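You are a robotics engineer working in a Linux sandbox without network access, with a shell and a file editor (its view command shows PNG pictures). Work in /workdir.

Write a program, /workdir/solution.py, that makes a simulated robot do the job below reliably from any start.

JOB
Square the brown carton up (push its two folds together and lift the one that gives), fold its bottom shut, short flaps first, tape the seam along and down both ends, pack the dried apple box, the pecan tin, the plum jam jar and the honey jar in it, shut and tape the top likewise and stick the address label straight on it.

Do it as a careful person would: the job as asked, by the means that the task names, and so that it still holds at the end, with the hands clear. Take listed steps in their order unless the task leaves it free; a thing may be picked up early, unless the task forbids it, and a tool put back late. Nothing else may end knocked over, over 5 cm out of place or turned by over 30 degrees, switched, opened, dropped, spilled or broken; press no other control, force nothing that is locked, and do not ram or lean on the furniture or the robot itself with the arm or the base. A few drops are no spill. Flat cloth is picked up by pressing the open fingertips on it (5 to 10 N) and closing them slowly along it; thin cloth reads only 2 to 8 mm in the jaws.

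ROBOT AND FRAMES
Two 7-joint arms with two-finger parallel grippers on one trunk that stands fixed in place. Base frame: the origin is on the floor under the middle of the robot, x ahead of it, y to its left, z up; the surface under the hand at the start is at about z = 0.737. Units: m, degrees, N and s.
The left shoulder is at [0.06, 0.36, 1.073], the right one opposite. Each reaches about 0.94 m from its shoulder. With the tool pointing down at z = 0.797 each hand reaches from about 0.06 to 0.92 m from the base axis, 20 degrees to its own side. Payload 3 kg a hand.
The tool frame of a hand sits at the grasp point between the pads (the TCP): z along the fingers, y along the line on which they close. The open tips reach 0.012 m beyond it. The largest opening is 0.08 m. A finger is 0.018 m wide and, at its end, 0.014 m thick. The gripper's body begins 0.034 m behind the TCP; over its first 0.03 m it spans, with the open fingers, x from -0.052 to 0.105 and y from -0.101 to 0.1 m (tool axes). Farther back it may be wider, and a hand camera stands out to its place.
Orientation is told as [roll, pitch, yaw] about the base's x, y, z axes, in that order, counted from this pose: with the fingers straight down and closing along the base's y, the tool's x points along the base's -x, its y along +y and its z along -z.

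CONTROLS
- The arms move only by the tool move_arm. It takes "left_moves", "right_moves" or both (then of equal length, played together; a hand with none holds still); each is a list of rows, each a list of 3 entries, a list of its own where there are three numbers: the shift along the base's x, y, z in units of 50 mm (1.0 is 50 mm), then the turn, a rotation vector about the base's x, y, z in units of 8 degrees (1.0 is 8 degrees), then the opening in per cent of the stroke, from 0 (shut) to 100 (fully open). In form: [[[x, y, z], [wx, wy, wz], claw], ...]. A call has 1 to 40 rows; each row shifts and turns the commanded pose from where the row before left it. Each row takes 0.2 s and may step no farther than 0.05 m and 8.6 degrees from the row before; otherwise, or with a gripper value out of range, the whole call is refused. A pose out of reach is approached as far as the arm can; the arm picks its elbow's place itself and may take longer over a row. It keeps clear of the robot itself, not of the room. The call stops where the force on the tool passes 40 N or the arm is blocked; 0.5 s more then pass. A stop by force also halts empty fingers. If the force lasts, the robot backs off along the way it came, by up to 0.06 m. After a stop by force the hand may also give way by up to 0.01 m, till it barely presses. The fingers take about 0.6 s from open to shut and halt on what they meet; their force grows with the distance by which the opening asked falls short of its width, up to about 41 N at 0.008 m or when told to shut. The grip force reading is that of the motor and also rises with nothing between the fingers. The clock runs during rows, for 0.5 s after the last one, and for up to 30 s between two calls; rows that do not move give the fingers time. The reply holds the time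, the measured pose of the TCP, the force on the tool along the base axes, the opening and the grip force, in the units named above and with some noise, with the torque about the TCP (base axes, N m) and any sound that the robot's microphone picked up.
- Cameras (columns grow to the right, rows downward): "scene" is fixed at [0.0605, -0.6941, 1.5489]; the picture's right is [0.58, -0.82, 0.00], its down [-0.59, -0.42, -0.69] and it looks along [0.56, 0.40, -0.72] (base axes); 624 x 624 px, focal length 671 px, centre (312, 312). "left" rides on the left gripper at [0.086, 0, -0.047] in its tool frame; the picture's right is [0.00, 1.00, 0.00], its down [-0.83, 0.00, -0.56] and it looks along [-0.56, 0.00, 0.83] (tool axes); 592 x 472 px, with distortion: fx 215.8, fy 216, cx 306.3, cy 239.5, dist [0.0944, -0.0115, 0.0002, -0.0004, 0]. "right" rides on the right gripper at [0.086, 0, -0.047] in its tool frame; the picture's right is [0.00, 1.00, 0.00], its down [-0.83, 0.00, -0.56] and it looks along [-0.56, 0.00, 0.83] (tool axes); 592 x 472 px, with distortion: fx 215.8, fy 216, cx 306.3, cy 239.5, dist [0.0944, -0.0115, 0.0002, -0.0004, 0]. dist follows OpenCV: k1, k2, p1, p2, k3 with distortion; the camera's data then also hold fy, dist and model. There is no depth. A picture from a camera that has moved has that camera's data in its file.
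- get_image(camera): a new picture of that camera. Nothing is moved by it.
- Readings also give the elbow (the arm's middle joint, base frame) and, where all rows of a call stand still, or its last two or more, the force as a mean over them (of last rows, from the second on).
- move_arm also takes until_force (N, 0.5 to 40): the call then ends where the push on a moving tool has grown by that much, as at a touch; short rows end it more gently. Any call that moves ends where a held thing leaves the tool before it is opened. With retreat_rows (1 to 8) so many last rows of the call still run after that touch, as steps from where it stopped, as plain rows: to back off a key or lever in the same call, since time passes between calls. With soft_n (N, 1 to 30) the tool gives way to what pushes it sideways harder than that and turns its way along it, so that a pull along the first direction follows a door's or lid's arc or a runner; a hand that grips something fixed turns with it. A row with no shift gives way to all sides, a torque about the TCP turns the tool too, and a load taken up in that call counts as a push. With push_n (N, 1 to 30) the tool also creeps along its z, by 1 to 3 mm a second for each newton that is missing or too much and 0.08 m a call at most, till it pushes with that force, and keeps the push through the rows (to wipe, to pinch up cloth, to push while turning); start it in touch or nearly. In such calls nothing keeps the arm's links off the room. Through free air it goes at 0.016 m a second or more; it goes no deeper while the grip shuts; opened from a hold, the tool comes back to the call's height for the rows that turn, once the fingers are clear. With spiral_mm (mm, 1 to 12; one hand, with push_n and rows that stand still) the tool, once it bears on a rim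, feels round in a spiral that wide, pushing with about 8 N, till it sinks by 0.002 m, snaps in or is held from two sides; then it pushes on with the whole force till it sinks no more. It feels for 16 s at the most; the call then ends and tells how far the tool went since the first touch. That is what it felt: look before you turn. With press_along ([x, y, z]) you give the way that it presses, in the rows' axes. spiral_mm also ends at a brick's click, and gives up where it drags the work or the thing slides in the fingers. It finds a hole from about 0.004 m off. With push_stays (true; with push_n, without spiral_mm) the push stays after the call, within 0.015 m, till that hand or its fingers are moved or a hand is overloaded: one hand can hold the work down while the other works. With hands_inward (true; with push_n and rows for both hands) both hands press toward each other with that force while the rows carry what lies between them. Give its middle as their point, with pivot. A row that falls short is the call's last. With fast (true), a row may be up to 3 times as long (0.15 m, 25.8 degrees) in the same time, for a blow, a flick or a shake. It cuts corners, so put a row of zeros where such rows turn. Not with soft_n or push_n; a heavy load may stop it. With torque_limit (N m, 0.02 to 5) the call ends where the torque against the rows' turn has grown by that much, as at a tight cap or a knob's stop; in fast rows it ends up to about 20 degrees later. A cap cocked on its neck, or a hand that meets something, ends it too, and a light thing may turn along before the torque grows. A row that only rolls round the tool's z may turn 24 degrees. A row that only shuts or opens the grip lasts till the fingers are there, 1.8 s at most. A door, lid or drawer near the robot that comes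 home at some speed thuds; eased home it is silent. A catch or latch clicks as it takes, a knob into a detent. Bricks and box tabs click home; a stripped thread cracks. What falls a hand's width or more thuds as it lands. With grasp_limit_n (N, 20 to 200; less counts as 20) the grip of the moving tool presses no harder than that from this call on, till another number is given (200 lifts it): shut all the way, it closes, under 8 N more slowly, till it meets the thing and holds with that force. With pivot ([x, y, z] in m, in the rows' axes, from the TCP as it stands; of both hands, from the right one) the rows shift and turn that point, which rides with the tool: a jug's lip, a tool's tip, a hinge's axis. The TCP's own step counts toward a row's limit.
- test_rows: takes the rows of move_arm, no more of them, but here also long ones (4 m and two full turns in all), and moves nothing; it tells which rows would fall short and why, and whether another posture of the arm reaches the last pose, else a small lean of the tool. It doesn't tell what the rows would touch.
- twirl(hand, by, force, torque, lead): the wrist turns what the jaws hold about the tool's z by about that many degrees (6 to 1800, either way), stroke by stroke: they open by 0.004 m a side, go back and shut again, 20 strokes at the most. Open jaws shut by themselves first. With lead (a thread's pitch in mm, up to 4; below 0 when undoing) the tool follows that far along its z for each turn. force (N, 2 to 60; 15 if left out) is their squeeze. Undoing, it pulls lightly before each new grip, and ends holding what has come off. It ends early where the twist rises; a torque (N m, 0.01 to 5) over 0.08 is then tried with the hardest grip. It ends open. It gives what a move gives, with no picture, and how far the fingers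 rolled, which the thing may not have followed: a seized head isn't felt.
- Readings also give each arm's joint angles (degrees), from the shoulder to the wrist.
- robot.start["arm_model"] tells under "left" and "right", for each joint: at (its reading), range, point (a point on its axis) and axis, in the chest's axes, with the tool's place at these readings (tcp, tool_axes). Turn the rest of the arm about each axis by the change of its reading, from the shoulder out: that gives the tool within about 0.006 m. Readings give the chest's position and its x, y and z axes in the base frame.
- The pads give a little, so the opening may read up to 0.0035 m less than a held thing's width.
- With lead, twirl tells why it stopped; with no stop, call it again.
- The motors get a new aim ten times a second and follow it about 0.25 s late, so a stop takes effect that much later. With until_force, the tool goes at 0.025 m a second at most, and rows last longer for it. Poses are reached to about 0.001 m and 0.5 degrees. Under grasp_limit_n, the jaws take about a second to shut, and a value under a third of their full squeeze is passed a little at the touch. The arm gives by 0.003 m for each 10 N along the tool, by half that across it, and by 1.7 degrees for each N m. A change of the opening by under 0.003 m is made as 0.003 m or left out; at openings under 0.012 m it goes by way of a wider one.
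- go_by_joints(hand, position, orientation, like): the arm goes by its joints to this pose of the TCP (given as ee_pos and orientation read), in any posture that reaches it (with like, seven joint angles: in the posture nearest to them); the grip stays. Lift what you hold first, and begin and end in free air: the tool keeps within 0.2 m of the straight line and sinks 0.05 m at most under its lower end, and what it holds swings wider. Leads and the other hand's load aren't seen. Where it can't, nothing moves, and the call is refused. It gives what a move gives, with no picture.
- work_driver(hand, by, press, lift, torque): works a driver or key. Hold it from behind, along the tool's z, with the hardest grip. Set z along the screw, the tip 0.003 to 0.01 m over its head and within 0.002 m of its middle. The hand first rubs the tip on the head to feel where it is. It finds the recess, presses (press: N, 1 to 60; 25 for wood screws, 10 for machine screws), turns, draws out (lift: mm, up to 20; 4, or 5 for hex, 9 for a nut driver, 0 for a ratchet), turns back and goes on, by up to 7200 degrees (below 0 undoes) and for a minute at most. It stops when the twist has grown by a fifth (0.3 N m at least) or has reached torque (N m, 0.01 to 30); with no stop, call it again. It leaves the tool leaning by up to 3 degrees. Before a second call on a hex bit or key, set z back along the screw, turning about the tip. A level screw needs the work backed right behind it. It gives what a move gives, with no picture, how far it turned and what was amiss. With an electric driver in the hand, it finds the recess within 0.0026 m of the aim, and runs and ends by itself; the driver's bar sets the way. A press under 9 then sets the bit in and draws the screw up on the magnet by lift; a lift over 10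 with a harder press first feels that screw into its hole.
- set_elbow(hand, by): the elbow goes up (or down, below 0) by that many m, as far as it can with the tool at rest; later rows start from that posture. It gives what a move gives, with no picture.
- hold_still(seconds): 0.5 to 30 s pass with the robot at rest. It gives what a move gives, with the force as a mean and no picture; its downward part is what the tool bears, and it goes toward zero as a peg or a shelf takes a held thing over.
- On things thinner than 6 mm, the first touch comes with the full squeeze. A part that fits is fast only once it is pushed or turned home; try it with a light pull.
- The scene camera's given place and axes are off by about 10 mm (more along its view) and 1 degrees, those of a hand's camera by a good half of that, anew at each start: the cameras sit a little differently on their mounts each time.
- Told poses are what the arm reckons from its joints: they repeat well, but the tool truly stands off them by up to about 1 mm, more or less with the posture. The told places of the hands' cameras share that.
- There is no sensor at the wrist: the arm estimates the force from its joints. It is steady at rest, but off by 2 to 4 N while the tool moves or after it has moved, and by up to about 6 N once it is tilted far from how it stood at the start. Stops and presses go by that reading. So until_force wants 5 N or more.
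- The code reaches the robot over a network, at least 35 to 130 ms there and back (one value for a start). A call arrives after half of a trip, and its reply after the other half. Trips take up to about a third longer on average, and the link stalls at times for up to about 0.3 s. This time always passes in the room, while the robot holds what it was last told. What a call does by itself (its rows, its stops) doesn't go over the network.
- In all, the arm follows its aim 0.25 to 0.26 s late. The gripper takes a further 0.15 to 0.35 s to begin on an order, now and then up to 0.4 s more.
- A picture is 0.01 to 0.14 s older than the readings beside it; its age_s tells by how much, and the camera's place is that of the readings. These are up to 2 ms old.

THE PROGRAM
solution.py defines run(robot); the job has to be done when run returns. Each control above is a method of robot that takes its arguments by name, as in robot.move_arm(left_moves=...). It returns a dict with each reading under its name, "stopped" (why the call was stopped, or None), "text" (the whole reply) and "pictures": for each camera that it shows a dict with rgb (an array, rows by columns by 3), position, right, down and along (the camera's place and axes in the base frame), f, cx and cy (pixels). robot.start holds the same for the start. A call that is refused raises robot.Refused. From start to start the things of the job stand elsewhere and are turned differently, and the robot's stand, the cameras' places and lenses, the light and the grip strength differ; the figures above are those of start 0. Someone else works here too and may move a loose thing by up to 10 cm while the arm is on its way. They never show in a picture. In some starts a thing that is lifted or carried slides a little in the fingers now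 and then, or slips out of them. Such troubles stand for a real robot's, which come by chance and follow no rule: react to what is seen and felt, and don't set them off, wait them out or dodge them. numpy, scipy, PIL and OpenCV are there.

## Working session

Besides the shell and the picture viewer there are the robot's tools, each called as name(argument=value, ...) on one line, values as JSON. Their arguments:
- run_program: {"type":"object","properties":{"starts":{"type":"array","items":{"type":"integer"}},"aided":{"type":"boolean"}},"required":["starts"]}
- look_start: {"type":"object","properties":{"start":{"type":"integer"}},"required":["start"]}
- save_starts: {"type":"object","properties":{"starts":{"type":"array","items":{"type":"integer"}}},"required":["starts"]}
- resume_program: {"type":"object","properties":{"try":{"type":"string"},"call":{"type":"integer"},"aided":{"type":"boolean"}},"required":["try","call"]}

Start 0 reads:
t: 0.0
left_ee_pos: [0.5572, 0.2253, 1.0533]
left_orientation: [-0.1, -0.1, 0.1]
left_force: [0.0, 0.0, 0.0]
left_moment: [0.0, 0.0, 0.0]
left_grip_width: 0.0801
left_gripper_force: 0.0
left_joint angles: [7.6, -4.5, 7.4, 126.5, 0.7, 57.8, 14.7]
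left_elbow: [0.115, 0.342, 1.3941]
right_ee_pos: [0.5701, -0.3314, 1.0338]
right_orientation: [0.0, 0.1, 0.0]
right_force: [0.0, 0.0, 0.0]
right_moment: [0.0, 0.0, 0.0]
right_grip_width: 0.0801
right_gripper_force: 0.0
right_joint angles: [1.0, -3.8, 2.2, 128.8, 0.2, 55.1, 3.0]
right_elbow: [0.1211, -0.356, 1.3942]
chest position: [0.0002, -0.0, 1.073]
chest axes: [[1.0, 0.0002, 0.0], [-0.0002, 1.0, 0.0], [0.0, 0.0, 1.0]]
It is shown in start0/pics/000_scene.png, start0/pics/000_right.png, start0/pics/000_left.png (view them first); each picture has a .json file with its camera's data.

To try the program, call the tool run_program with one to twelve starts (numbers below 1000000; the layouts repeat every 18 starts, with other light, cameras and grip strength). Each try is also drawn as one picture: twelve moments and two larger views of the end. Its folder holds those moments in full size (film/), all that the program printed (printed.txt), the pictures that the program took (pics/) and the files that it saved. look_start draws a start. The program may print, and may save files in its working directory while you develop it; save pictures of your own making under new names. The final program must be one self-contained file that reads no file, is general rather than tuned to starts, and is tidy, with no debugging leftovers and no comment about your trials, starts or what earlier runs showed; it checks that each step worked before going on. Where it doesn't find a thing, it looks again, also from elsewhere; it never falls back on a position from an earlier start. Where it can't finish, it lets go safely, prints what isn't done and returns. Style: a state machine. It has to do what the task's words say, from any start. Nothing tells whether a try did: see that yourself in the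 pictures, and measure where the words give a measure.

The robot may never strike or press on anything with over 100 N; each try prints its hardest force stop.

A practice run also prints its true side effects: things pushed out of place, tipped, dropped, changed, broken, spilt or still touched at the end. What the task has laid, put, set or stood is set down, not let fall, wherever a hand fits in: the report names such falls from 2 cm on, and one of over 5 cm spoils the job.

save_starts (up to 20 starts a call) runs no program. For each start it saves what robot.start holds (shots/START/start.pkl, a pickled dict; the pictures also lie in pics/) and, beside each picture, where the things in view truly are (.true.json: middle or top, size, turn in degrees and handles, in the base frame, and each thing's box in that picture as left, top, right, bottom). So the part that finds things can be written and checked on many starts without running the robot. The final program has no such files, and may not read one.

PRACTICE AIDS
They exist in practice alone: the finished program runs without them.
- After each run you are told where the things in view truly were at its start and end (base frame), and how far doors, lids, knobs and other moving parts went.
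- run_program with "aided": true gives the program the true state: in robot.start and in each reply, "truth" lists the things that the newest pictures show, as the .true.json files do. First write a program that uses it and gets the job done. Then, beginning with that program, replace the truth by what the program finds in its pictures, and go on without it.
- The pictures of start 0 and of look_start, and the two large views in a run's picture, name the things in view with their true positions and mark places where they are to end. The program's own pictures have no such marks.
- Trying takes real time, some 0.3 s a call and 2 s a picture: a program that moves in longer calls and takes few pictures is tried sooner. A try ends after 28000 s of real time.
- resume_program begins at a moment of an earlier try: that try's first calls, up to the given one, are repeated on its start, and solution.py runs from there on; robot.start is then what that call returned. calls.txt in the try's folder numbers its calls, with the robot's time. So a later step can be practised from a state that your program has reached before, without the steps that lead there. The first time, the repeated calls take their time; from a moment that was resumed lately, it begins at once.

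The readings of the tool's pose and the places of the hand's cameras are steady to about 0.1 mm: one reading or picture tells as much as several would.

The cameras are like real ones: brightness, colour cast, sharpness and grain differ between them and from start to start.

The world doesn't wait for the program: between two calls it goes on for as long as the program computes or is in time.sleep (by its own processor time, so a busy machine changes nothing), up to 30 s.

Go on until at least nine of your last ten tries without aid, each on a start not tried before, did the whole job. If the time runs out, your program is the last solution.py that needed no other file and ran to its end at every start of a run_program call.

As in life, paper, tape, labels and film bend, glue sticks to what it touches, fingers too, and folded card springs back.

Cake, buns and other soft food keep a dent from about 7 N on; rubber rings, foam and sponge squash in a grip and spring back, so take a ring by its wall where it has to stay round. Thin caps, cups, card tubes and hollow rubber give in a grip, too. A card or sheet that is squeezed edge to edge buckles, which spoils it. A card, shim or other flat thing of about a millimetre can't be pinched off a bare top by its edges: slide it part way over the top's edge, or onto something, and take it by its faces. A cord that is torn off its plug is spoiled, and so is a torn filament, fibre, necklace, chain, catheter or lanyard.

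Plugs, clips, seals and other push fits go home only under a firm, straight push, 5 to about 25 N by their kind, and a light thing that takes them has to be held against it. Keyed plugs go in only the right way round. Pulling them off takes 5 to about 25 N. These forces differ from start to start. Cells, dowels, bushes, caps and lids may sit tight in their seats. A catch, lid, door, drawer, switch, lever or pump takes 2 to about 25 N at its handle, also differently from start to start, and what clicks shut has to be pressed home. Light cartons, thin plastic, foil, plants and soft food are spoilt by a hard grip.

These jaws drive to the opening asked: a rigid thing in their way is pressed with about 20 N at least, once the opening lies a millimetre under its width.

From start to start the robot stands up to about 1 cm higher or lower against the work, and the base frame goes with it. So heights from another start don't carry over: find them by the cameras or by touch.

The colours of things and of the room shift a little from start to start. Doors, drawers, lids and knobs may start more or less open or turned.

```bash
cd /workdir; ls -laR . | head -50; cat start0/pics/*.json; nproc; free -g; python3 -c "import sys; print(sys.version)"
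```

```text
.:
total 16
drwxr-xr-x  4 agent agent 4096 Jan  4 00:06 .
drwxr-xr-x 22 root  root  4096 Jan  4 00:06 ..
drwxr-xr-x  2 agent agent 4096 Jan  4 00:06 pics
drwxr-xr-x  3 agent agent 4096 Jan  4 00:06 start0

./pics:
total 8
drwxr-xr-x 2 agent agent 4096 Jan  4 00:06 .
drwxr-xr-x 4 agent agent 4096 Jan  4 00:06 ..

./start0:
total 12
drwxr-xr-x 3 agent agent 4096 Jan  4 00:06 .
drwxr-xr-x 4 agent agent 4096 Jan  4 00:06 ..
drwxr-xr-x 2 agent agent 4096 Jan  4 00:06 pics

./start0/pics:
total 1476
drwxr-xr-x 2 agent agent   4096 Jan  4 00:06 .
drwxr-xr-x 3 agent agent   4096 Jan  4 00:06 ..
-rw-r--r-- 1 agent agent    272 Jan  1  1970 000_left.json
-rw-r--r-- 1 agent agent 372129 Jan  1  1970 000_left.png
-rw-r--r-- 1 agent agent    273 Jan  1  1970 000_right.json
-rw-r--r-- 1 agent agent 438128 Jan  1  1970 000_right.png
-rw-r--r-- 1 agent agent    199 Jan  1  1970 000_scene.json
-rw-r--r-- 1 agent agent 677667 Jan  1  1970 000_scene.png
{"position": [0.4717, 0.2247, 1.0997], "right": [-0.001, 1.0, -0.003], "down": [0.8265, 0.0025, 0.563], "along": [0.563, -0.0019, -0.8265], "f": 215.8, "cx": 306.3, "cy": 239.5, "fy": 216.0, "dist": [0.0944, -0.0115, 0.0002, -0.0004, 0], "model": "radial", "age_s": 0.045}{"position": [0.4843, -0.3305, 1.0808], "right": [-0.0, 1.0, -0.0018], "down": [0.8282, 0.001, 0.5604], "along": [0.5604, -0.0014, -0.8282], "f": 215.8, "cx": 306.3, "cy": 239.5, "fy": 216.0, "dist": [0.0944, -0.0115, 0.0002, -0.0004, 0], "model": "radial", "age_s": 0.051}{"position": [0.0605, -0.6941, 1.5489], "right": [0.5786, -0.8156, 0.0], "down": [-0.5885, -0.4175, -0.6923], "along": [0.5647, 0.4006, -0.7216], "f": 670.6, "cx": 312.0, "cy": 312.0, "age_s": 0.114}2
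               total        used        free      shared  buff/cache   available
Mem:               3           0           3           0           0           3
Swap:              0           0           0
3.13.15 (main, Aug  5 2026, 12:25:43) [GCC 15.3.0]
```

View /workdir/start0/pics/000_scene.png

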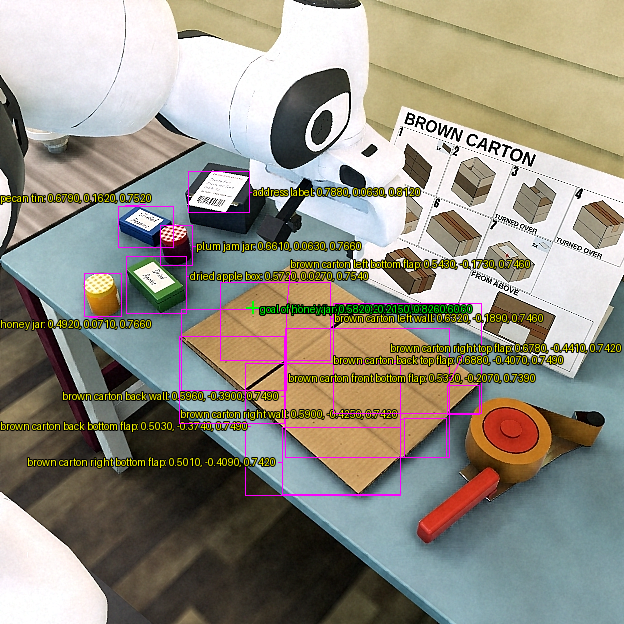

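View /workdir/start0/pics/000_right.png

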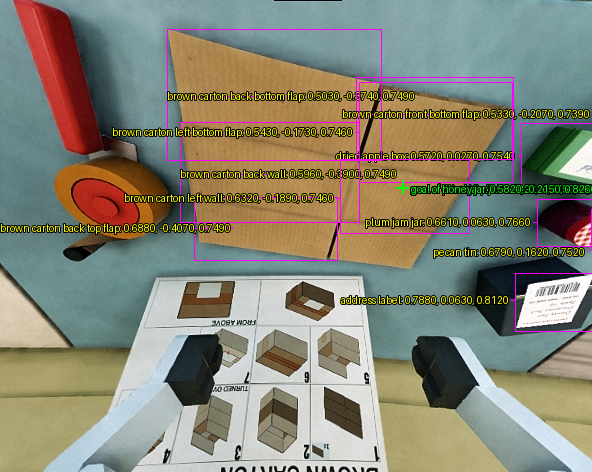

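View /workdir/start0/pics/000_left.png

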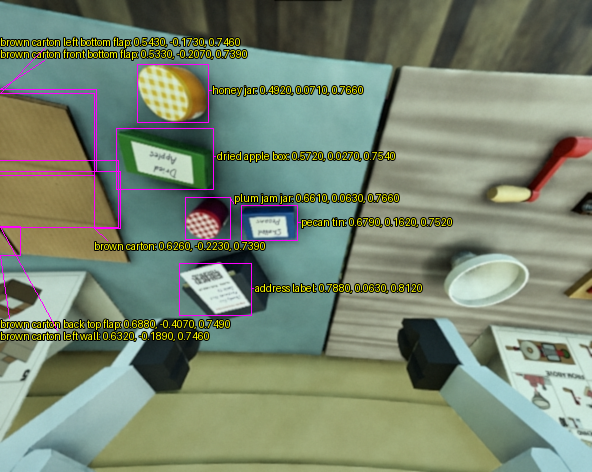

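save_starts(starts=[0,1,2,3,4,5,6,7,8,9,10,11,12,13,14,15,16,17])

```text
shots/0: start.pkl, pics/000_scene.true.json, pics/000_right.true.json, pics/000_left.true.json
shots/1: start.pkl, pics/000_scene.true.json, pics/000_right.true.json, pics/000_left.true.json
shots/2: start.pkl, pics/000_scene.true.json, pics/000_right.true.json, pics/000_left.true.json
shots/3: start.pkl, pics/000_scene.true.json, pics/000_right.true.json, pics/000_left.true.json
shots/4: start.pkl, pics/000_scene.true.json, pics/000_right.true.json, pics/000_left.true.json
shots/5: start.pkl, pics/000_scene.true.json, pics/000_right.true.json, pics/000_left.true.json
shots/6: start.pkl, pics/000_scene.true.json, pics/000_right.true.json, pics/000_left.true.json
shots/7: start.pkl, pics/000_scene.true.json, pics/000_right.true.json, pics/000_left.true.json
shots/8: start.pkl, pics/000_scene.true.json, pics/000_right.true.json, pics/000_left.true.json
shots/9: start.pkl, pics/000_scene.true.json, pics/000_right.true.json, pics/000_left.true.json
shots/10: start.pkl, pics/000_scene.true.json, pics/000_right.true.json, pics/000_left.true.json
shots/11: start.pkl, pics/000_scene.true.json, pics/000_right.true.json, pics/000_left.true.json
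shots/12: start.pkl, pics/000_scene.true.json, pics/000_right.true.json, pics/000_left.true.json
shots/13: start.pkl, pics/000_scene.true.json, pics/000_right.true.json, pics/000_left.true.json
shots/14: start.pkl, pics/000_scene.true.json, pics/000_right.true.json, pics/000_left.true.json
shots/15: start.pkl, pics/000_scene.true.json, pics/000_right.true.json, pics/000_left.true.json
shots/16: start.pkl, pics/000_scene.true.json, pics/000_right.true.json, pics/000_left.true.json
shots/17: start.pkl, pics/000_scene.true.json, pics/000_right.true.json, pics/000_left.true.json
```

```bash
cd /workdir; ls shots shots/0 shots/0/pics; cat shots/0/pics/000_scene.true.json; echo; python3 -c "
import pickle
d=pickle.load(open('shots/0/start.pkl','rb'))
for k,v in d.items():
    if k=='pictures':
        for c,p in v.items(): print(c,{a:(b if a!='rgb' else b.shape) for a,b in p.items()})
    else: print(k,':',v)
"
```

```text
shots:
0
1
10
11
12
13
14
15
16
17
2
3
4
5
6
7
8
9

shots/0:
pics
start.pkl

shots/0/pics:
000_left.json
000_left.png
000_left.true.json
000_right.json
000_right.png
000_right.true.json
000_scene.json
000_scene.png
000_scene.true.json
{"time_s": 0.0, "things": [{"name": "brown carton", "centre": [0.626, -0.223, 0.739], "size": [0.24, 0.101, 0.004], "yaw": -100.0, "tilt": 0, "foot_top_z": [0.737, 0.741]}, {"name": "dried apple box", "centre": [0.572, 0.027, 0.754], "size": [0.105, 0.052, 0.034], "yaw": -103.0, "tilt": 0, "foot_top_z": [0.737, 0.771], "box": [126, 256, 186, 313]}, {"name": "brown carton inside", "top": [0.582, -0.215, 0.826], "size": [0.228, 0.158], "yaw": -100.0}, {"name": "pecan tin", "centre": [0.679, 0.162, 0.752], "size": [0.09, 0.054, 0.03], "yaw": -87.0, "tilt": 0, "foot_top_z": [0.737, 0.767], "box": [118, 206, 173, 247]}, {"name": "plum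 jam jar", "centre": [0.661, 0.063, 0.766], "size": [0.051, 0.051, 0.057], "yaw": 106.0, "tilt": 0, "foot_top_z": [0.737, 0.794], "box": [160, 225, 192, 265]}, {"name": "honey jar", "centre": [0.492, 0.071, 0.766], "size": [0.051, 0.051, 0.057], "yaw": 81.0, "tilt": 0, "foot_top_z": [0.737, 0.794], "box": [84, 273, 121, 316]}, {"name": "address label", "centre": [0.788, 0.063, 0.812], "size": [0.076, 0.114, 0.0], "yaw": -72.0, "tilt": 0, "foot_top_z": [0.812, 0.813], "box": [188, 171, 249, 212]}, {"name": "brown carton back wall", "centre": [0.596, -0.39, 0.749], "moves": "turns", "axis": [-0.98, 0.18, 0.0], "pivot": [0.575, -0.509, 0.747], "now": 178.0, "shut_open": [90.0, 0.0], "box": [285, 328, 449, 457]}, {"name": "brown carton back bottom flap", "centre": [0.503, -0.374, 0.749], "handles": [[0.462, -0.406, 0.749]], "moves": "turns", "axis": [-0.18, -0.98, 0.0], "pivot": [0.546, -0.382, 0.749], "now": 0.0, "shut_open": [90.0, 0.0], "box": [245, 363, 400, 495]}, {"name": "brown carton right wall", "centre": [0.59, -0.425, 0.742], "moves": "turns", "axis": [-0.98, 0.18, 0.0], "pivot": [0.605, -0.341, 0.741], "now": 2.0, "shut_open": [90.0, 0.0], "box": [404, 418, 446, 457]}, {"name": "brown carton right bottom flap", "centre": [0.501, -0.409, 0.742], "handles": [[0.472, -0.376, 0.741]], "moves": "turns", "axis": [0.18, 0.98, -0.03], "pivot": [0.544, -0.417, 0.742], "now": -0.0, "shut_open": [90.0, 0.0], "box": [282, 427, 400, 494]}, {"name": "brown carton back top flap", "centre": [0.688, -0.407, 0.749], "handles": [[0.722, -0.413, 0.749]], "moves": "turns", "axis": [0.18, 0.98, 0.0], "pivot": [0.646, -0.399, 0.749], "now": 0.0, "shut_open": [90.0, 0.0], "box": [333, 303, 481, 413]}, {"name": "brown carton front bottom flap", "centre": [0.533, -0.207, 0.739], "handles":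 [[0.506, -0.162, 0.739]], "moves": "turns", "axis": [0.18, 0.98, 0.0], "pivot": [0.576, -0.214, 0.739], "now": 0.0, "shut_open": [90.0, 0.0], "box": [179, 336, 284, 423]}, {"name": "brown carton left wall", "centre": [0.632, -0.189, 0.746], "moves": "turns", "axis": [-0.98, 0.18, 0.0], "pivot": [0.617, -0.272, 0.747], "now": 2.0, "shut_open": [90.0, 0.0], "box": [220, 282, 330, 360]}, {"name": "brown carton right top flap", "centre": [0.678, -0.441, 0.742], "handles": [[0.712, -0.447, 0.742]], "moves": "turns", "axis": [-0.18, -0.98, 0.03], "pivot": [0.636, -0.433, 0.742], "now": -0.0, "shut_open": [90.0, 0.0], "box": [447, 385, 479, 414]}, {"name": "brown carton left bottom flap", "centre": [0.543, -0.173, 0.746], "handles": [[0.504, -0.194, 0.747]], "moves": "turns", "axis": [-0.18, -0.98, 0.03], "pivot": [0.586, -0.18, 0.746], "now": 0.0, "shut_open": [90.0, 0.0], "box": [181, 309, 286, 390]}]}
stopped : None
text : t: 0.0
left_ee_pos: [0.5572, 0.2253, 1.0533]
left_orientation: [-0.1, -0.1, 0.1]
left_force: [0.0, 0.0, 0.0]
left_moment: [0.0, 0.0, 0.0]
left_grip_width: 0.0801
left_gripper_force: 0.0
left_joint angles: [7.6, -4.5, 7.4, 126.5, 0.7, 57.8, 14.7]
left_elbow: [0.115, 0.342, 1.3941]
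right_ee_pos: [0.5701, -0.3314, 1.0338]
right_orientation: [0.0, 0.1, 0.0]
right_force: [0.0, 0.0, 0.0]
right_moment: [0.0, 0.0, 0.0]
right_grip_width: 0.0801
right_gripper_force: 0.0
right_joint angles: [1.0, -3.8, 2.2, 128.8, 0.2, 55.1, 3.0]
right_elbow: [0.1211, -0.356, 1.3942]
chest position: [0.0002, -0.0, 1.073]
chest axes: [[1.0, 0.0002, 0.0], [-0.0002, 1.0, 0.0], [0.0, 0.0, 1.0]]
t : 0.0
left_ee_pos : [0.5572, 0.2253, 1.0533]
left_orientation : [-0.1, -0.1, 0.1]
left_force : [0.0, 0.0, 0.0]
left_moment : [0.0, 0.0, 0.0]
left_grip_width : 0.0801
left_gripper_force : 0.0
left_joint angles : [7.6, -4.5, 7.4, 126.5, 0.7, 57.8, 14.7]
left_elbow : [0.115, 0.342, 1.3941]
right_ee_pos : [0.5701, -0.3314, 1.0338]
right_orientation : [0.0, 0.1, 0.0]
right_force : [0.0, 0.0, 0.0]
right_moment : [0.0, 0.0, 0.0]
right_grip_width : 0.0801
right_gripper_force : 0.0
right_joint angles : [1.0, -3.8, 2.2, 128.8, 0.2, 55.1, 3.0]
right_elbow : [0.1211, -0.356, 1.3942]
chest position : [0.0002, -0.0, 1.073]
chest axes : [[1.0, 0.0002, 0.0], [-0.0002, 1.0, 0.0], [0.0, 0.0, 1.0]]
scene {'position': array([ 0.0605, -0.6941,  1.5489]), 'right': array([ 0.5786, -0.8156,  0.    ]), 'down': array([-0.5885, -0.4175, -0.6923]), 'along': array([ 0.5647,  0.4006, -0.7216]), 'f': 670.6, 'cx': 312.0, 'cy': 312.0, 'age_s': 0.114, 'rgb': (624, 624, 3)}
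right {'position': array([ 0.4843, -0.3305,  1.0808]), 'right': array([-0.    ,  1.    , -0.0018]), 'down': array([0.8282, 0.001 , 0.5604]), 'along': array([ 0.5604, -0.0014, -0.8282]), 'f': 215.8, 'cx': 306.3, 'cy': 239.5, 'fy': 216.0, 'dist': array([ 0.0944, -0.0115,  0.0002, -0.0004,  0.    ]), 'model': 'radial', 'age_s': 0.051, 'rgb': (472, 592, 3)}
left {'position': array([0.4717, 0.2247, 1.0997]), 'right': array([-0.001,  1.   , -0.003]), 'down': array([0.8265, 0.0025, 0.563 ]), 'along': array([ 0.563 , -0.0019, -0.8265]), 'f': 215.8, 'cx': 306.3, 'cy': 239.5, 'fy': 216.0, 'dist': array([ 0.0944, -0.0115,  0.0002, -0.0004,  0.    ]), 'model': 'radial', 'age_s': 0.045, 'rgb': (472, 592, 3)}
arm_model : {'left': {'at': [7.6, -4.47, 7.43, 126.54, 0.73, 57.8, 14.69], 'range': [[-164.0, 164.0], [-99.0, 99.0], [-164.0, 164.0], [6.0, 174.0], [-164.0, 164.0], [-33.0, 179.0], [-209.0, 119.0]], 'point': [[0.06, 0.36, 0.0], [0.06, 0.36, 0.0], [0.0356, 0.3633, 0.315], [0.115, 0.3419, 0.3214], [0.4719, 0.2476, 0.1872], [0.4719, 0.2476, 0.1872], [0.5572, 0.2253, 0.0804]], 'axis': [[0.0, 0.0, -1.0], [0.1322, 0.9912, 0.0], [0.0773, -0.0103, -0.997], [0.2589, 0.9658, 0.0101], [-0.8196, 0.2142, 0.5314], [0.2524, 0.9676, -0.0007], [-0.0014, 0.0011, 1.0]], 'slides': [False, False, False, False, False, False, False], 'tcp': [0.5573, 0.2252, -0.0196], 'tool_axes': [[-1.0, -0.0012, -0.0014], [-0.0012, 1.0, -0.0011], [0.0014, -0.0011, -1.0]]}, 'right': {'at': [0.95, -3.82, 2.22, 128.83, 0.2, 55.07, 3.03], 'range': [[-164.0, 164.0], [-99.0, 99.0], [-164.0, 164.0], [6.0, 174.0], [-164.0, 164.0], [-33.0, 179.0], [-209.0, 119.0]], 'point': [[0.06, -0.36, 0.0], [0.06, -0.36, 0.0], [0.039, -0.3604, 0.3153], [0.1212, -0.3558, 0.3208], [0.4824, -0.3361, 0.168], [0.4824, -0.3361, 0.168], [0.5702,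 -0.3314, 0.0609]], 'axis': [[0.0, 0.0, 1.0], [-0.0167, 0.9999, 0.0], [-0.0666, -0.0011, 0.9978], [-0.0554, 0.9985, -0.0026], [0.8178, 0.0439, -0.5738], [-0.0533, 0.9986, 0.0003], [-0.0015, 0.0002, -1.0]], 'slides': [False, False, False, False, False, False, False], 'tcp': [0.57, -0.3314, -0.0391], 'tool_axes': [[-1.0, -0.0005, 0.0015], [-0.0005, 1.0, 0.0002], [-0.0015, 0.0002, -1.0]]}}
```

```bash
cd /workdir; mkdir -p tools view; cat > tools/truth.py <<'E'
import json,glob
def truth(s):
    T={}
    for c in ['scene','right','left']:
        for t in json.load(open(f'/workdir/shots/{s}/pics/000_{c}.true.json'))['things']:
            T.setdefault(t['name'],t)
    return T
E
python3 -c "
import sys; sys.path.insert(0,'tools')
from truth import *
import pickle
for s in range(18):
    T=truth(s)
    d=pickle.load(open(f'shots/{s}/start.pkl','rb'))
    print('---',s,d['left_ee_pos'],d['right_ee_pos'],d['pictures']['scene']['position'],d['pictures']['scene']['along'], d['pictures']['scene']['f'], d['chest position'])
    for n,t in T.items():
        if 'flap' in n or 'wall' in n: continue
        print('  ',n,t.get('centre',t.get('top')),t['size'],t['yaw'])
"
python3 -c "
from PIL import Image
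for k in range(2):
    im=Image.new('RGB',(624*3,624*3))
    for i in range(9):
        im.paste(Image.open(f'shots/{k*9+i}/pics/000_scene.png'),((i%3)*624,(i//3)*624))
    im.save(f'view/all{k}.png')
"
```

```text
--- 0 [0.5572, 0.2253, 1.0533] [0.5701, -0.3314, 1.0338] [ 0.0605 -0.6941  1.5489] [ 0.5647  0.4006 -0.7216] 670.6 [0.0002, -0.0, 1.073]
   brown carton [0.626, -0.223, 0.739] [0.24, 0.101, 0.004] -100.0
   dried apple box [0.572, 0.027, 0.754] [0.105, 0.052, 0.034] -103.0
   brown carton inside [0.582, -0.215, 0.826] [0.228, 0.158] -100.0
   pecan tin [0.679, 0.162, 0.752] [0.09, 0.054, 0.03] -87.0
   plum jam jar [0.661, 0.063, 0.766] [0.051, 0.051, 0.057] 106.0
   honey jar [0.492, 0.071, 0.766] [0.051, 0.051, 0.057] 81.0
   address label [0.788, 0.063, 0.812] [0.076, 0.114, 0.0] -72.0
--- 1 [0.5586, 0.0298, 1.0101] [0.4743, -0.2998, 1.0353] [ 0.137  -0.7243  1.5148] [ 0.4502  0.5017 -0.7387] 517.7 [-0.0, -0.0001, 1.073]
   brown carton [0.588, -0.268, 0.746] [0.24, 0.101, 0.004] -81.0
   dried apple box [0.553, 0.027, 0.761] [0.105, 0.052, 0.034] -87.0
   brown carton inside [0.543, -0.275, 0.833] [0.228, 0.158] -81.0
   pecan tin [0.668, 0.029, 0.759] [0.09, 0.054, 0.03] -162.0
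   plum jam jar [0.579, -0.081, 0.773] [0.051, 0.051, 0.057] 87.0
   honey jar [0.465, -0.135, 0.773] [0.051, 0.051, 0.057] -51.0
   address label [0.849, -0.068, 0.82] [0.076, 0.114, 0.0] -77.0
   label feeder [0.874, -0.062, 0.782] [0.12, 0.118, 0.075] -77.0
--- 2 [0.4797, 0.3711, 1.0856] [0.6725, -0.1386, 1.0403] [0.3761 0.5118 1.6534] [ 0.1544 -0.5285 -0.8348] 690.2 [0.0, -0.0001, 1.0732]
   brown carton [0.654, -0.03, 0.743] [0.24, 0.101, 0.004] -98.0
   dried apple box [0.476, 0.25, 0.758] [0.105, 0.052, 0.034] -70.0
   brown carton inside [0.61, -0.024, 0.83] [0.228, 0.158] -98.0
   pecan tin [0.639, 0.345, 0.756] [0.09, 0.054, 0.03] -26.0
   plum jam jar [0.6, 0.172, 0.77] [0.051, 0.051, 0.057] 115.0
   honey jar [0.462, 0.143, 0.77] [0.051, 0.051, 0.057] -80.0
   address label [0.701, 0.204, 0.816] [0.076, 0.114, 0.0] -95.0
   leaflet [0.925, -0.123, 0.874] [0.42, 0.193, 0.265] -102.0
--- 3 [0.5488, 0.2696, 1.0301] [0.5172, -0.1629, 1.0136] [0.2121 0.9829 1.5162] [ 0.3112 -0.7637 -0.5657] 857.2 [0.0002, -0.0001, 1.0729]
   brown carton [0.637, -0.069, 0.748] [0.24, 0.101, 0.004] -83.0
   dried apple box [0.531, 0.323, 0.764] [0.105, 0.052, 0.034] 49.0
   brown carton inside [0.593, -0.075, 0.835] [0.228, 0.158] -83.0
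   pecan tin [0.662, 0.188, 0.762] [0.09, 0.054, 0.03] 19.0
   plum jam jar [0.628, 0.27, 0.775] [0.051, 0.051, 0.057] 92.0
   honey jar [0.555, 0.163, 0.775] [0.051, 0.051, 0.057] 120.0
   address label [0.788, 0.193, 0.822] [0.076, 0.114, 0.0] -109.0
   label feeder [0.812, 0.184, 0.784] [0.12, 0.118, 0.075] -109.0
--- 4 [0.5846, 0.3254, 1.0035] [0.5081, -0.1985, 1.0678] [ 0.3031 -0.8681  1.6997] [ 0.3262  0.658  -0.6787] 857.2 [-0.0001, -0.0, 1.0731]
   brown carton [0.693, -0.065, 0.739] [0.24, 0.101, 0.004] -73.0
   dried apple box [0.564, 0.147, 0.754] [0.105, 0.052, 0.034] -101.0
   brown carton inside [0.651, -0.078, 0.826] [0.228, 0.158] -73.0
   pecan tin [0.559, 0.279, 0.752] [0.09, 0.054, 0.03] -96.0
   plum jam jar [0.5, 0.03, 0.766] [0.051, 0.051, 0.057] -50.0
   honey jar [0.708, 0.142, 0.766] [0.051, 0.051, 0.057] 117.0
   address label [0.712, 0.28, 0.812] [0.076, 0.114, 0.0] -99.0
   label feeder [0.737, 0.276, 0.775] [0.12, 0.118, 0.075] -99.0
--- 5 [0.6184, 0.2805, 1.0797] [0.5732, -0.2284, 0.9998] [ 0.1484 -1.2174  2.0335] [ 0.3093  0.6607 -0.684 ] 857.2 [-0.0001, -0.0, 1.073]
   brown carton [0.622, -0.127, 0.735] [0.24, 0.101, 0.004] -90.0
   dried apple box [0.473, 0.182, 0.75] [0.105, 0.052, 0.034] -56.0
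   brown carton inside [0.578, -0.126, 0.822] [0.228, 0.158] -90.0
   pecan tin [0.586, 0.22, 0.748] [0.09, 0.054, 0.03] -176.0
   plum jam jar [0.572, 0.139, 0.762] [0.051, 0.051, 0.057] -98.0
   honey jar [0.476, 0.031, 0.762] [0.051, 0.051, 0.057] -84.0
   address label [0.713, 0.138, 0.808] [0.076, 0.114, 0.0] -90.0
--- 6 [0.5698, 0.1958, 1.0242] [0.6379, -0.2783, 1.0887] [ 0.1891 -0.7876  1.3726] [ 0.3428  0.7124 -0.6123] 529.1 [-0.0001, 0.0, 1.0731]
   brown carton [0.454, -0.181, 0.738] [0.24, 0.101, 0.004] -70.0
   dried apple box [0.344, 0.191, 0.754] [0.105, 0.052, 0.034] -89.0
   brown carton inside [0.412, -0.197, 0.825] [0.228, 0.158] -70.0
   pecan tin [0.448, 0.237, 0.752] [0.09, 0.054, 0.03] -69.0
   plum jam jar [0.493, 0.058, 0.765] [0.051, 0.051, 0.057] -89.0
   honey jar [0.394, 0.026, 0.765] [0.051, 0.051, 0.057] -93.0
   address label [0.597, 0.122, 0.812] [0.076, 0.114, 0.0] -79.0
   label feeder [0.623, 0.127, 0.774] [0.12, 0.118, 0.075] -79.0
   leaflet [0.864, -0.168, 0.869] [0.42, 0.193, 0.265] -70.0
--- 7 [0.6646, 0.2186, 1.0706] [0.5426, -0.314, 1.0338] [ 0.1738 -0.7528  1.4708] [ 0.4121  0.6309 -0.6574] 534.1 [-0.0001, -0.0, 1.0727]
   brown carton [0.65, -0.17, 0.747] [0.24, 0.101, 0.004] -122.0
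   dried apple box [0.461, 0.055, 0.762] [0.105, 0.052, 0.034] -97.0
   brown carton inside [0.612, -0.146, 0.833] [0.228, 0.158] -122.0
   pecan tin [0.513, 0.206, 0.76] [0.09, 0.054, 0.03] 119.0
   plum jam jar [0.414, 0.244, 0.773] [0.051, 0.051, 0.057] 98.0
   honey jar [0.452, -0.095, 0.773] [0.051, 0.051, 0.057] -88.0
   address label [0.697, 0.105, 0.82] [0.076, 0.114, 0.0] -69.0
   label feeder [0.722, 0.114, 0.782] [0.12, 0.118, 0.075] -69.0
--- 8 [0.4945, 0.23, 1.0121] [0.5478, -0.1915, 1.0184] [ 0.2075 -0.9653  1.7167] [ 0.3081  0.6388 -0.705 ] 857.2 [0.0, 0.0001, 1.0729]
   brown carton [0.581, -0.105, 0.737] [0.24, 0.101, 0.004] -85.0
   dried apple box [0.516, 0.069, 0.752] [0.105, 0.052, 0.034] -172.0
   brown carton inside [0.536, -0.11, 0.823] [0.228, 0.158] -85.0
   pecan tin [0.562, 0.171, 0.75] [0.09, 0.054, 0.03] -90.0
   plum jam jar [0.567, 0.27, 0.763] [0.051, 0.051, 0.057] -176.0
   honey jar [0.41, 0.239, 0.763] [0.051, 0.051, 0.057] 2.0
   address label [0.645, 0.167, 0.81] [0.076, 0.114, 0.0] -85.0
   label feeder [0.671, 0.169, 0.772] [0.12, 0.118, 0.075] -85.0
--- 9 [0.501, 0.1294, 1.0085] [0.4917, -0.4095, 1.027] [0.1671 0.2028 1.6068] [ 0.4124 -0.4673 -0.782 ] 823.0 [0.0, -0.0001, 1.0731]
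   brown carton [0.593, -0.285, 0.741] [0.24, 0.101, 0.004] -94.0
   dried apple box [0.54, 0.137, 0.756] [0.105, 0.052, 0.034] -176.0
   brown carton inside [0.548, -0.282, 0.828] [0.228, 0.158] -94.0
   pecan tin [0.601, 0.01, 0.754] [0.09, 0.054, 0.03] 22.0
   plum jam jar [0.474, -0.06, 0.768] [0.051, 0.051, 0.057] -155.0
   honey jar [0.611, -0.112, 0.768] [0.051, 0.051, 0.057] -3.0
   address label [0.721, 0.023, 0.814] [0.076, 0.114, 0.0] -77.0
   label feeder [0.746, 0.028, 0.777] [0.12, 0.118, 0.075] -77.0
--- 10 [0.5385, 0.2442, 1.0893] [0.5257, -0.1736, 1.037] [0.0319 0.5876 1.4256] [ 0.491  -0.6038 -0.628 ] 733.4 [0.0001, 0.0, 1.0731]
   brown carton [0.584, -0.123, 0.751] [0.24, 0.101, 0.004] -82.0
   dried apple box [0.407, 0.28, 0.767] [0.105, 0.052, 0.034] 69.0
   brown carton inside [0.54, -0.13, 0.838] [0.228, 0.158] -82.0
   pecan tin [0.498, 0.174, 0.765] [0.09, 0.054, 0.03] 19.0
   plum jam jar [0.558, 0.079, 0.778] [0.051, 0.051, 0.057] -99.0
   honey jar [0.379, 0.094, 0.778] [0.051, 0.051, 0.057] -7.0
   address label [0.611, 0.208, 0.825] [0.076, 0.114, 0.0] -98.0
   label feeder [0.637, 0.205, 0.787] [0.12, 0.118, 0.075] -98.0
--- 11 [0.6059, 0.2154, 1.0955] [0.5801, -0.3072, 1.0635] [-0.0193 -0.7354  1.381 ] [ 0.6486  0.5624 -0.513 ] 698.9 [-0.0002, -0.0001, 1.073]
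   brown carton [0.65, -0.242, 0.751] [0.24, 0.101, 0.004] -114.0
   dried apple box [0.519, 0.06, 0.766] [0.105, 0.052, 0.034] -152.0
   brown carton inside [0.61, -0.224, 0.838] [0.228, 0.158] -114.0
   pecan tin [0.591, 0.176, 0.764] [0.09, 0.054, 0.03] 160.0
   plum jam jar [0.589, -0.051, 0.778] [0.051, 0.051, 0.057] 137.0
   honey jar [0.479, 0.164, 0.778] [0.051, 0.051, 0.057] 37.0
   address label [0.762, -0.025, 0.825] [0.076, 0.114, 0.0] -83.0
--- 12 [0.5573, 0.2526, 1.0157] [0.5489, -0.2474, 1.0269] [ 0.1254 -1.2194  1.9533] [ 0.2903  0.6643 -0.6888] 857.2 [0.0, -0.0001, 1.073]
   brown carton [0.66, -0.108, 0.738] [0.24, 0.101, 0.004] -106.0
   dried apple box [0.57, 0.244, 0.753] [0.105, 0.052, 0.034] -69.0
   brown carton inside [0.617, -0.095, 0.825] [0.228, 0.158] -106.0
   pecan tin [0.696, 0.29, 0.751] [0.09, 0.054, 0.03] 52.0
   plum jam jar [0.684, 0.108, 0.765] [0.051, 0.051, 0.057] -157.0
   honey jar [0.526, 0.099, 0.765] [0.051, 0.051, 0.057] -76.0
   address label [0.852, 0.122, 0.811] [0.076, 0.114, 0.0] -62.0
--- 13 [0.4979, 0.1425, 1.0016] [0.515, -0.3188, 1.0541] [ 0.5626 -0.8331  1.4045] [ 0.0495  0.7374 -0.6736] 546.2 [0.0002, -0.0001, 1.073]
   brown carton [0.572, -0.183, 0.737] [0.24, 0.101, 0.004] -86.0
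   dried apple box [0.519, 0.202, 0.752] [0.105, 0.052, 0.034] 134.0
   brown carton inside [0.528, -0.186, 0.823] [0.228, 0.158] -86.0
   pecan tin [0.635, 0.152, 0.75] [0.09, 0.054, 0.03] 81.0
   plum jam jar [0.611, 0.031, 0.763] [0.051, 0.051, 0.057] 94.0
   honey jar [0.524, 0.056, 0.763] [0.051, 0.051, 0.057] -103.0
   address label [0.77, 0.13, 0.81] [0.076, 0.114, 0.0] -104.0
--- 14 [0.6069, -0.0367, 1.1004] [0.4279, -0.4807, 1.0547] [0.356  0.4449 1.4731] [ 0.1934 -0.6654 -0.721 ] 691.4 [0.0001, 0.0001, 1.073]
   brown carton [0.48, -0.347, 0.75] [0.24, 0.101, 0.004] -83.0
   dried apple box [0.462, 0.089, 0.765] [0.105, 0.052, 0.034] -113.0
   brown carton inside [0.436, -0.353, 0.836] [0.228, 0.158] -83.0
   pecan tin [0.577, -0.002, 0.763] [0.09, 0.054, 0.03] 118.0
   plum jam jar [0.489, -0.14, 0.776] [0.051, 0.051, 0.057] -73.0
   honey jar [0.435, -0.057, 0.776] [0.051, 0.051, 0.057] -179.0
   address label [0.701, -0.041, 0.823] [0.076, 0.114, 0.0] -99.0
   label feeder [0.727, -0.045, 0.785] [0.12, 0.118, 0.075] -99.0
--- 15 [0.6248, 0.1283, 1.0869] [0.5472, -0.3663, 1.088] [ 0.5754 -0.9518  1.4206] [ 0.1359  0.7401 -0.6586] 558.2 [-0.0001, -0.0, 1.0729]
   brown carton [0.733, -0.28, 0.743] [0.24, 0.101, 0.004] -114.0
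   dried apple box [0.571, 0.111, 0.758] [0.105, 0.052, 0.034] -20.0
   brown carton inside [0.692, -0.261, 0.829] [0.228, 0.158] -114.0
   pecan tin [0.714, 0.053, 0.756] [0.09, 0.054, 0.03] -134.0
   plum jam jar [0.881, -0.159, 0.769] [0.051, 0.051, 0.057] -37.0
   honey jar [0.576, -0.004, 0.769] [0.051, 0.051, 0.057] -103.0
   address label [0.837, 0.005, 0.816] [0.076, 0.114, 0.0] -79.0
   label feeder [0.862, 0.01, 0.778] [0.12, 0.118, 0.075] -79.0
--- 16 [0.6347, 0.1615, 1.0223] [0.5294, -0.3445, 1.0268] [ 0.2875 -1.5243  1.8431] [ 0.1979  0.7736 -0.602 ] 857.2 [0.0, 0.0002, 1.073]
   brown carton [0.607, -0.217, 0.733] [0.24, 0.101, 0.004] -70.0
   dried apple box [0.575, 0.148, 0.748] [0.105, 0.052, 0.034] 30.0
   brown carton inside [0.565, -0.233, 0.82] [0.228, 0.158] -70.0
   pecan tin [0.703, 0.102, 0.746] [0.09, 0.054, 0.03] 88.0
   plum jam jar [0.614, 0.01, 0.76] [0.051, 0.051, 0.057] -107.0
   honey jar [0.524, 0.019, 0.76] [0.051, 0.051, 0.057] 70.0
   address label [0.843, 0.006, 0.806] [0.076, 0.114, 0.0] -93.0
--- 17 [0.5657, 0.1876, 0.9939] [0.4933, -0.2277, 1.0706] [ 0.1039 -0.7784  1.4781] [ 0.417   0.6258 -0.6591] 501.9 [-0.0001, -0.0, 1.073]
   brown carton [0.495, -0.173, 0.742] [0.24, 0.101, 0.004] -94.0
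   dried apple box [0.4, 0.125, 0.757] [0.105, 0.052, 0.034] -91.0
   brown carton inside [0.451, -0.17, 0.829] [0.228, 0.158] -94.0
   pecan tin [0.503, 0.151, 0.755] [0.09, 0.054, 0.03] -2.0
   plum jam jar [0.503, 0.234, 0.769] [0.051, 0.051, 0.057] -37.0
   honey jar [0.397, 0.006, 0.769] [0.051, 0.051, 0.057] 71.0
   address label [0.616, 0.051, 0.815] [0.076, 0.114, 0.0] -90.0
   label feeder [0.642, 0.05, 0.778] [0.12, 0.118, 0.075] -90.0
```

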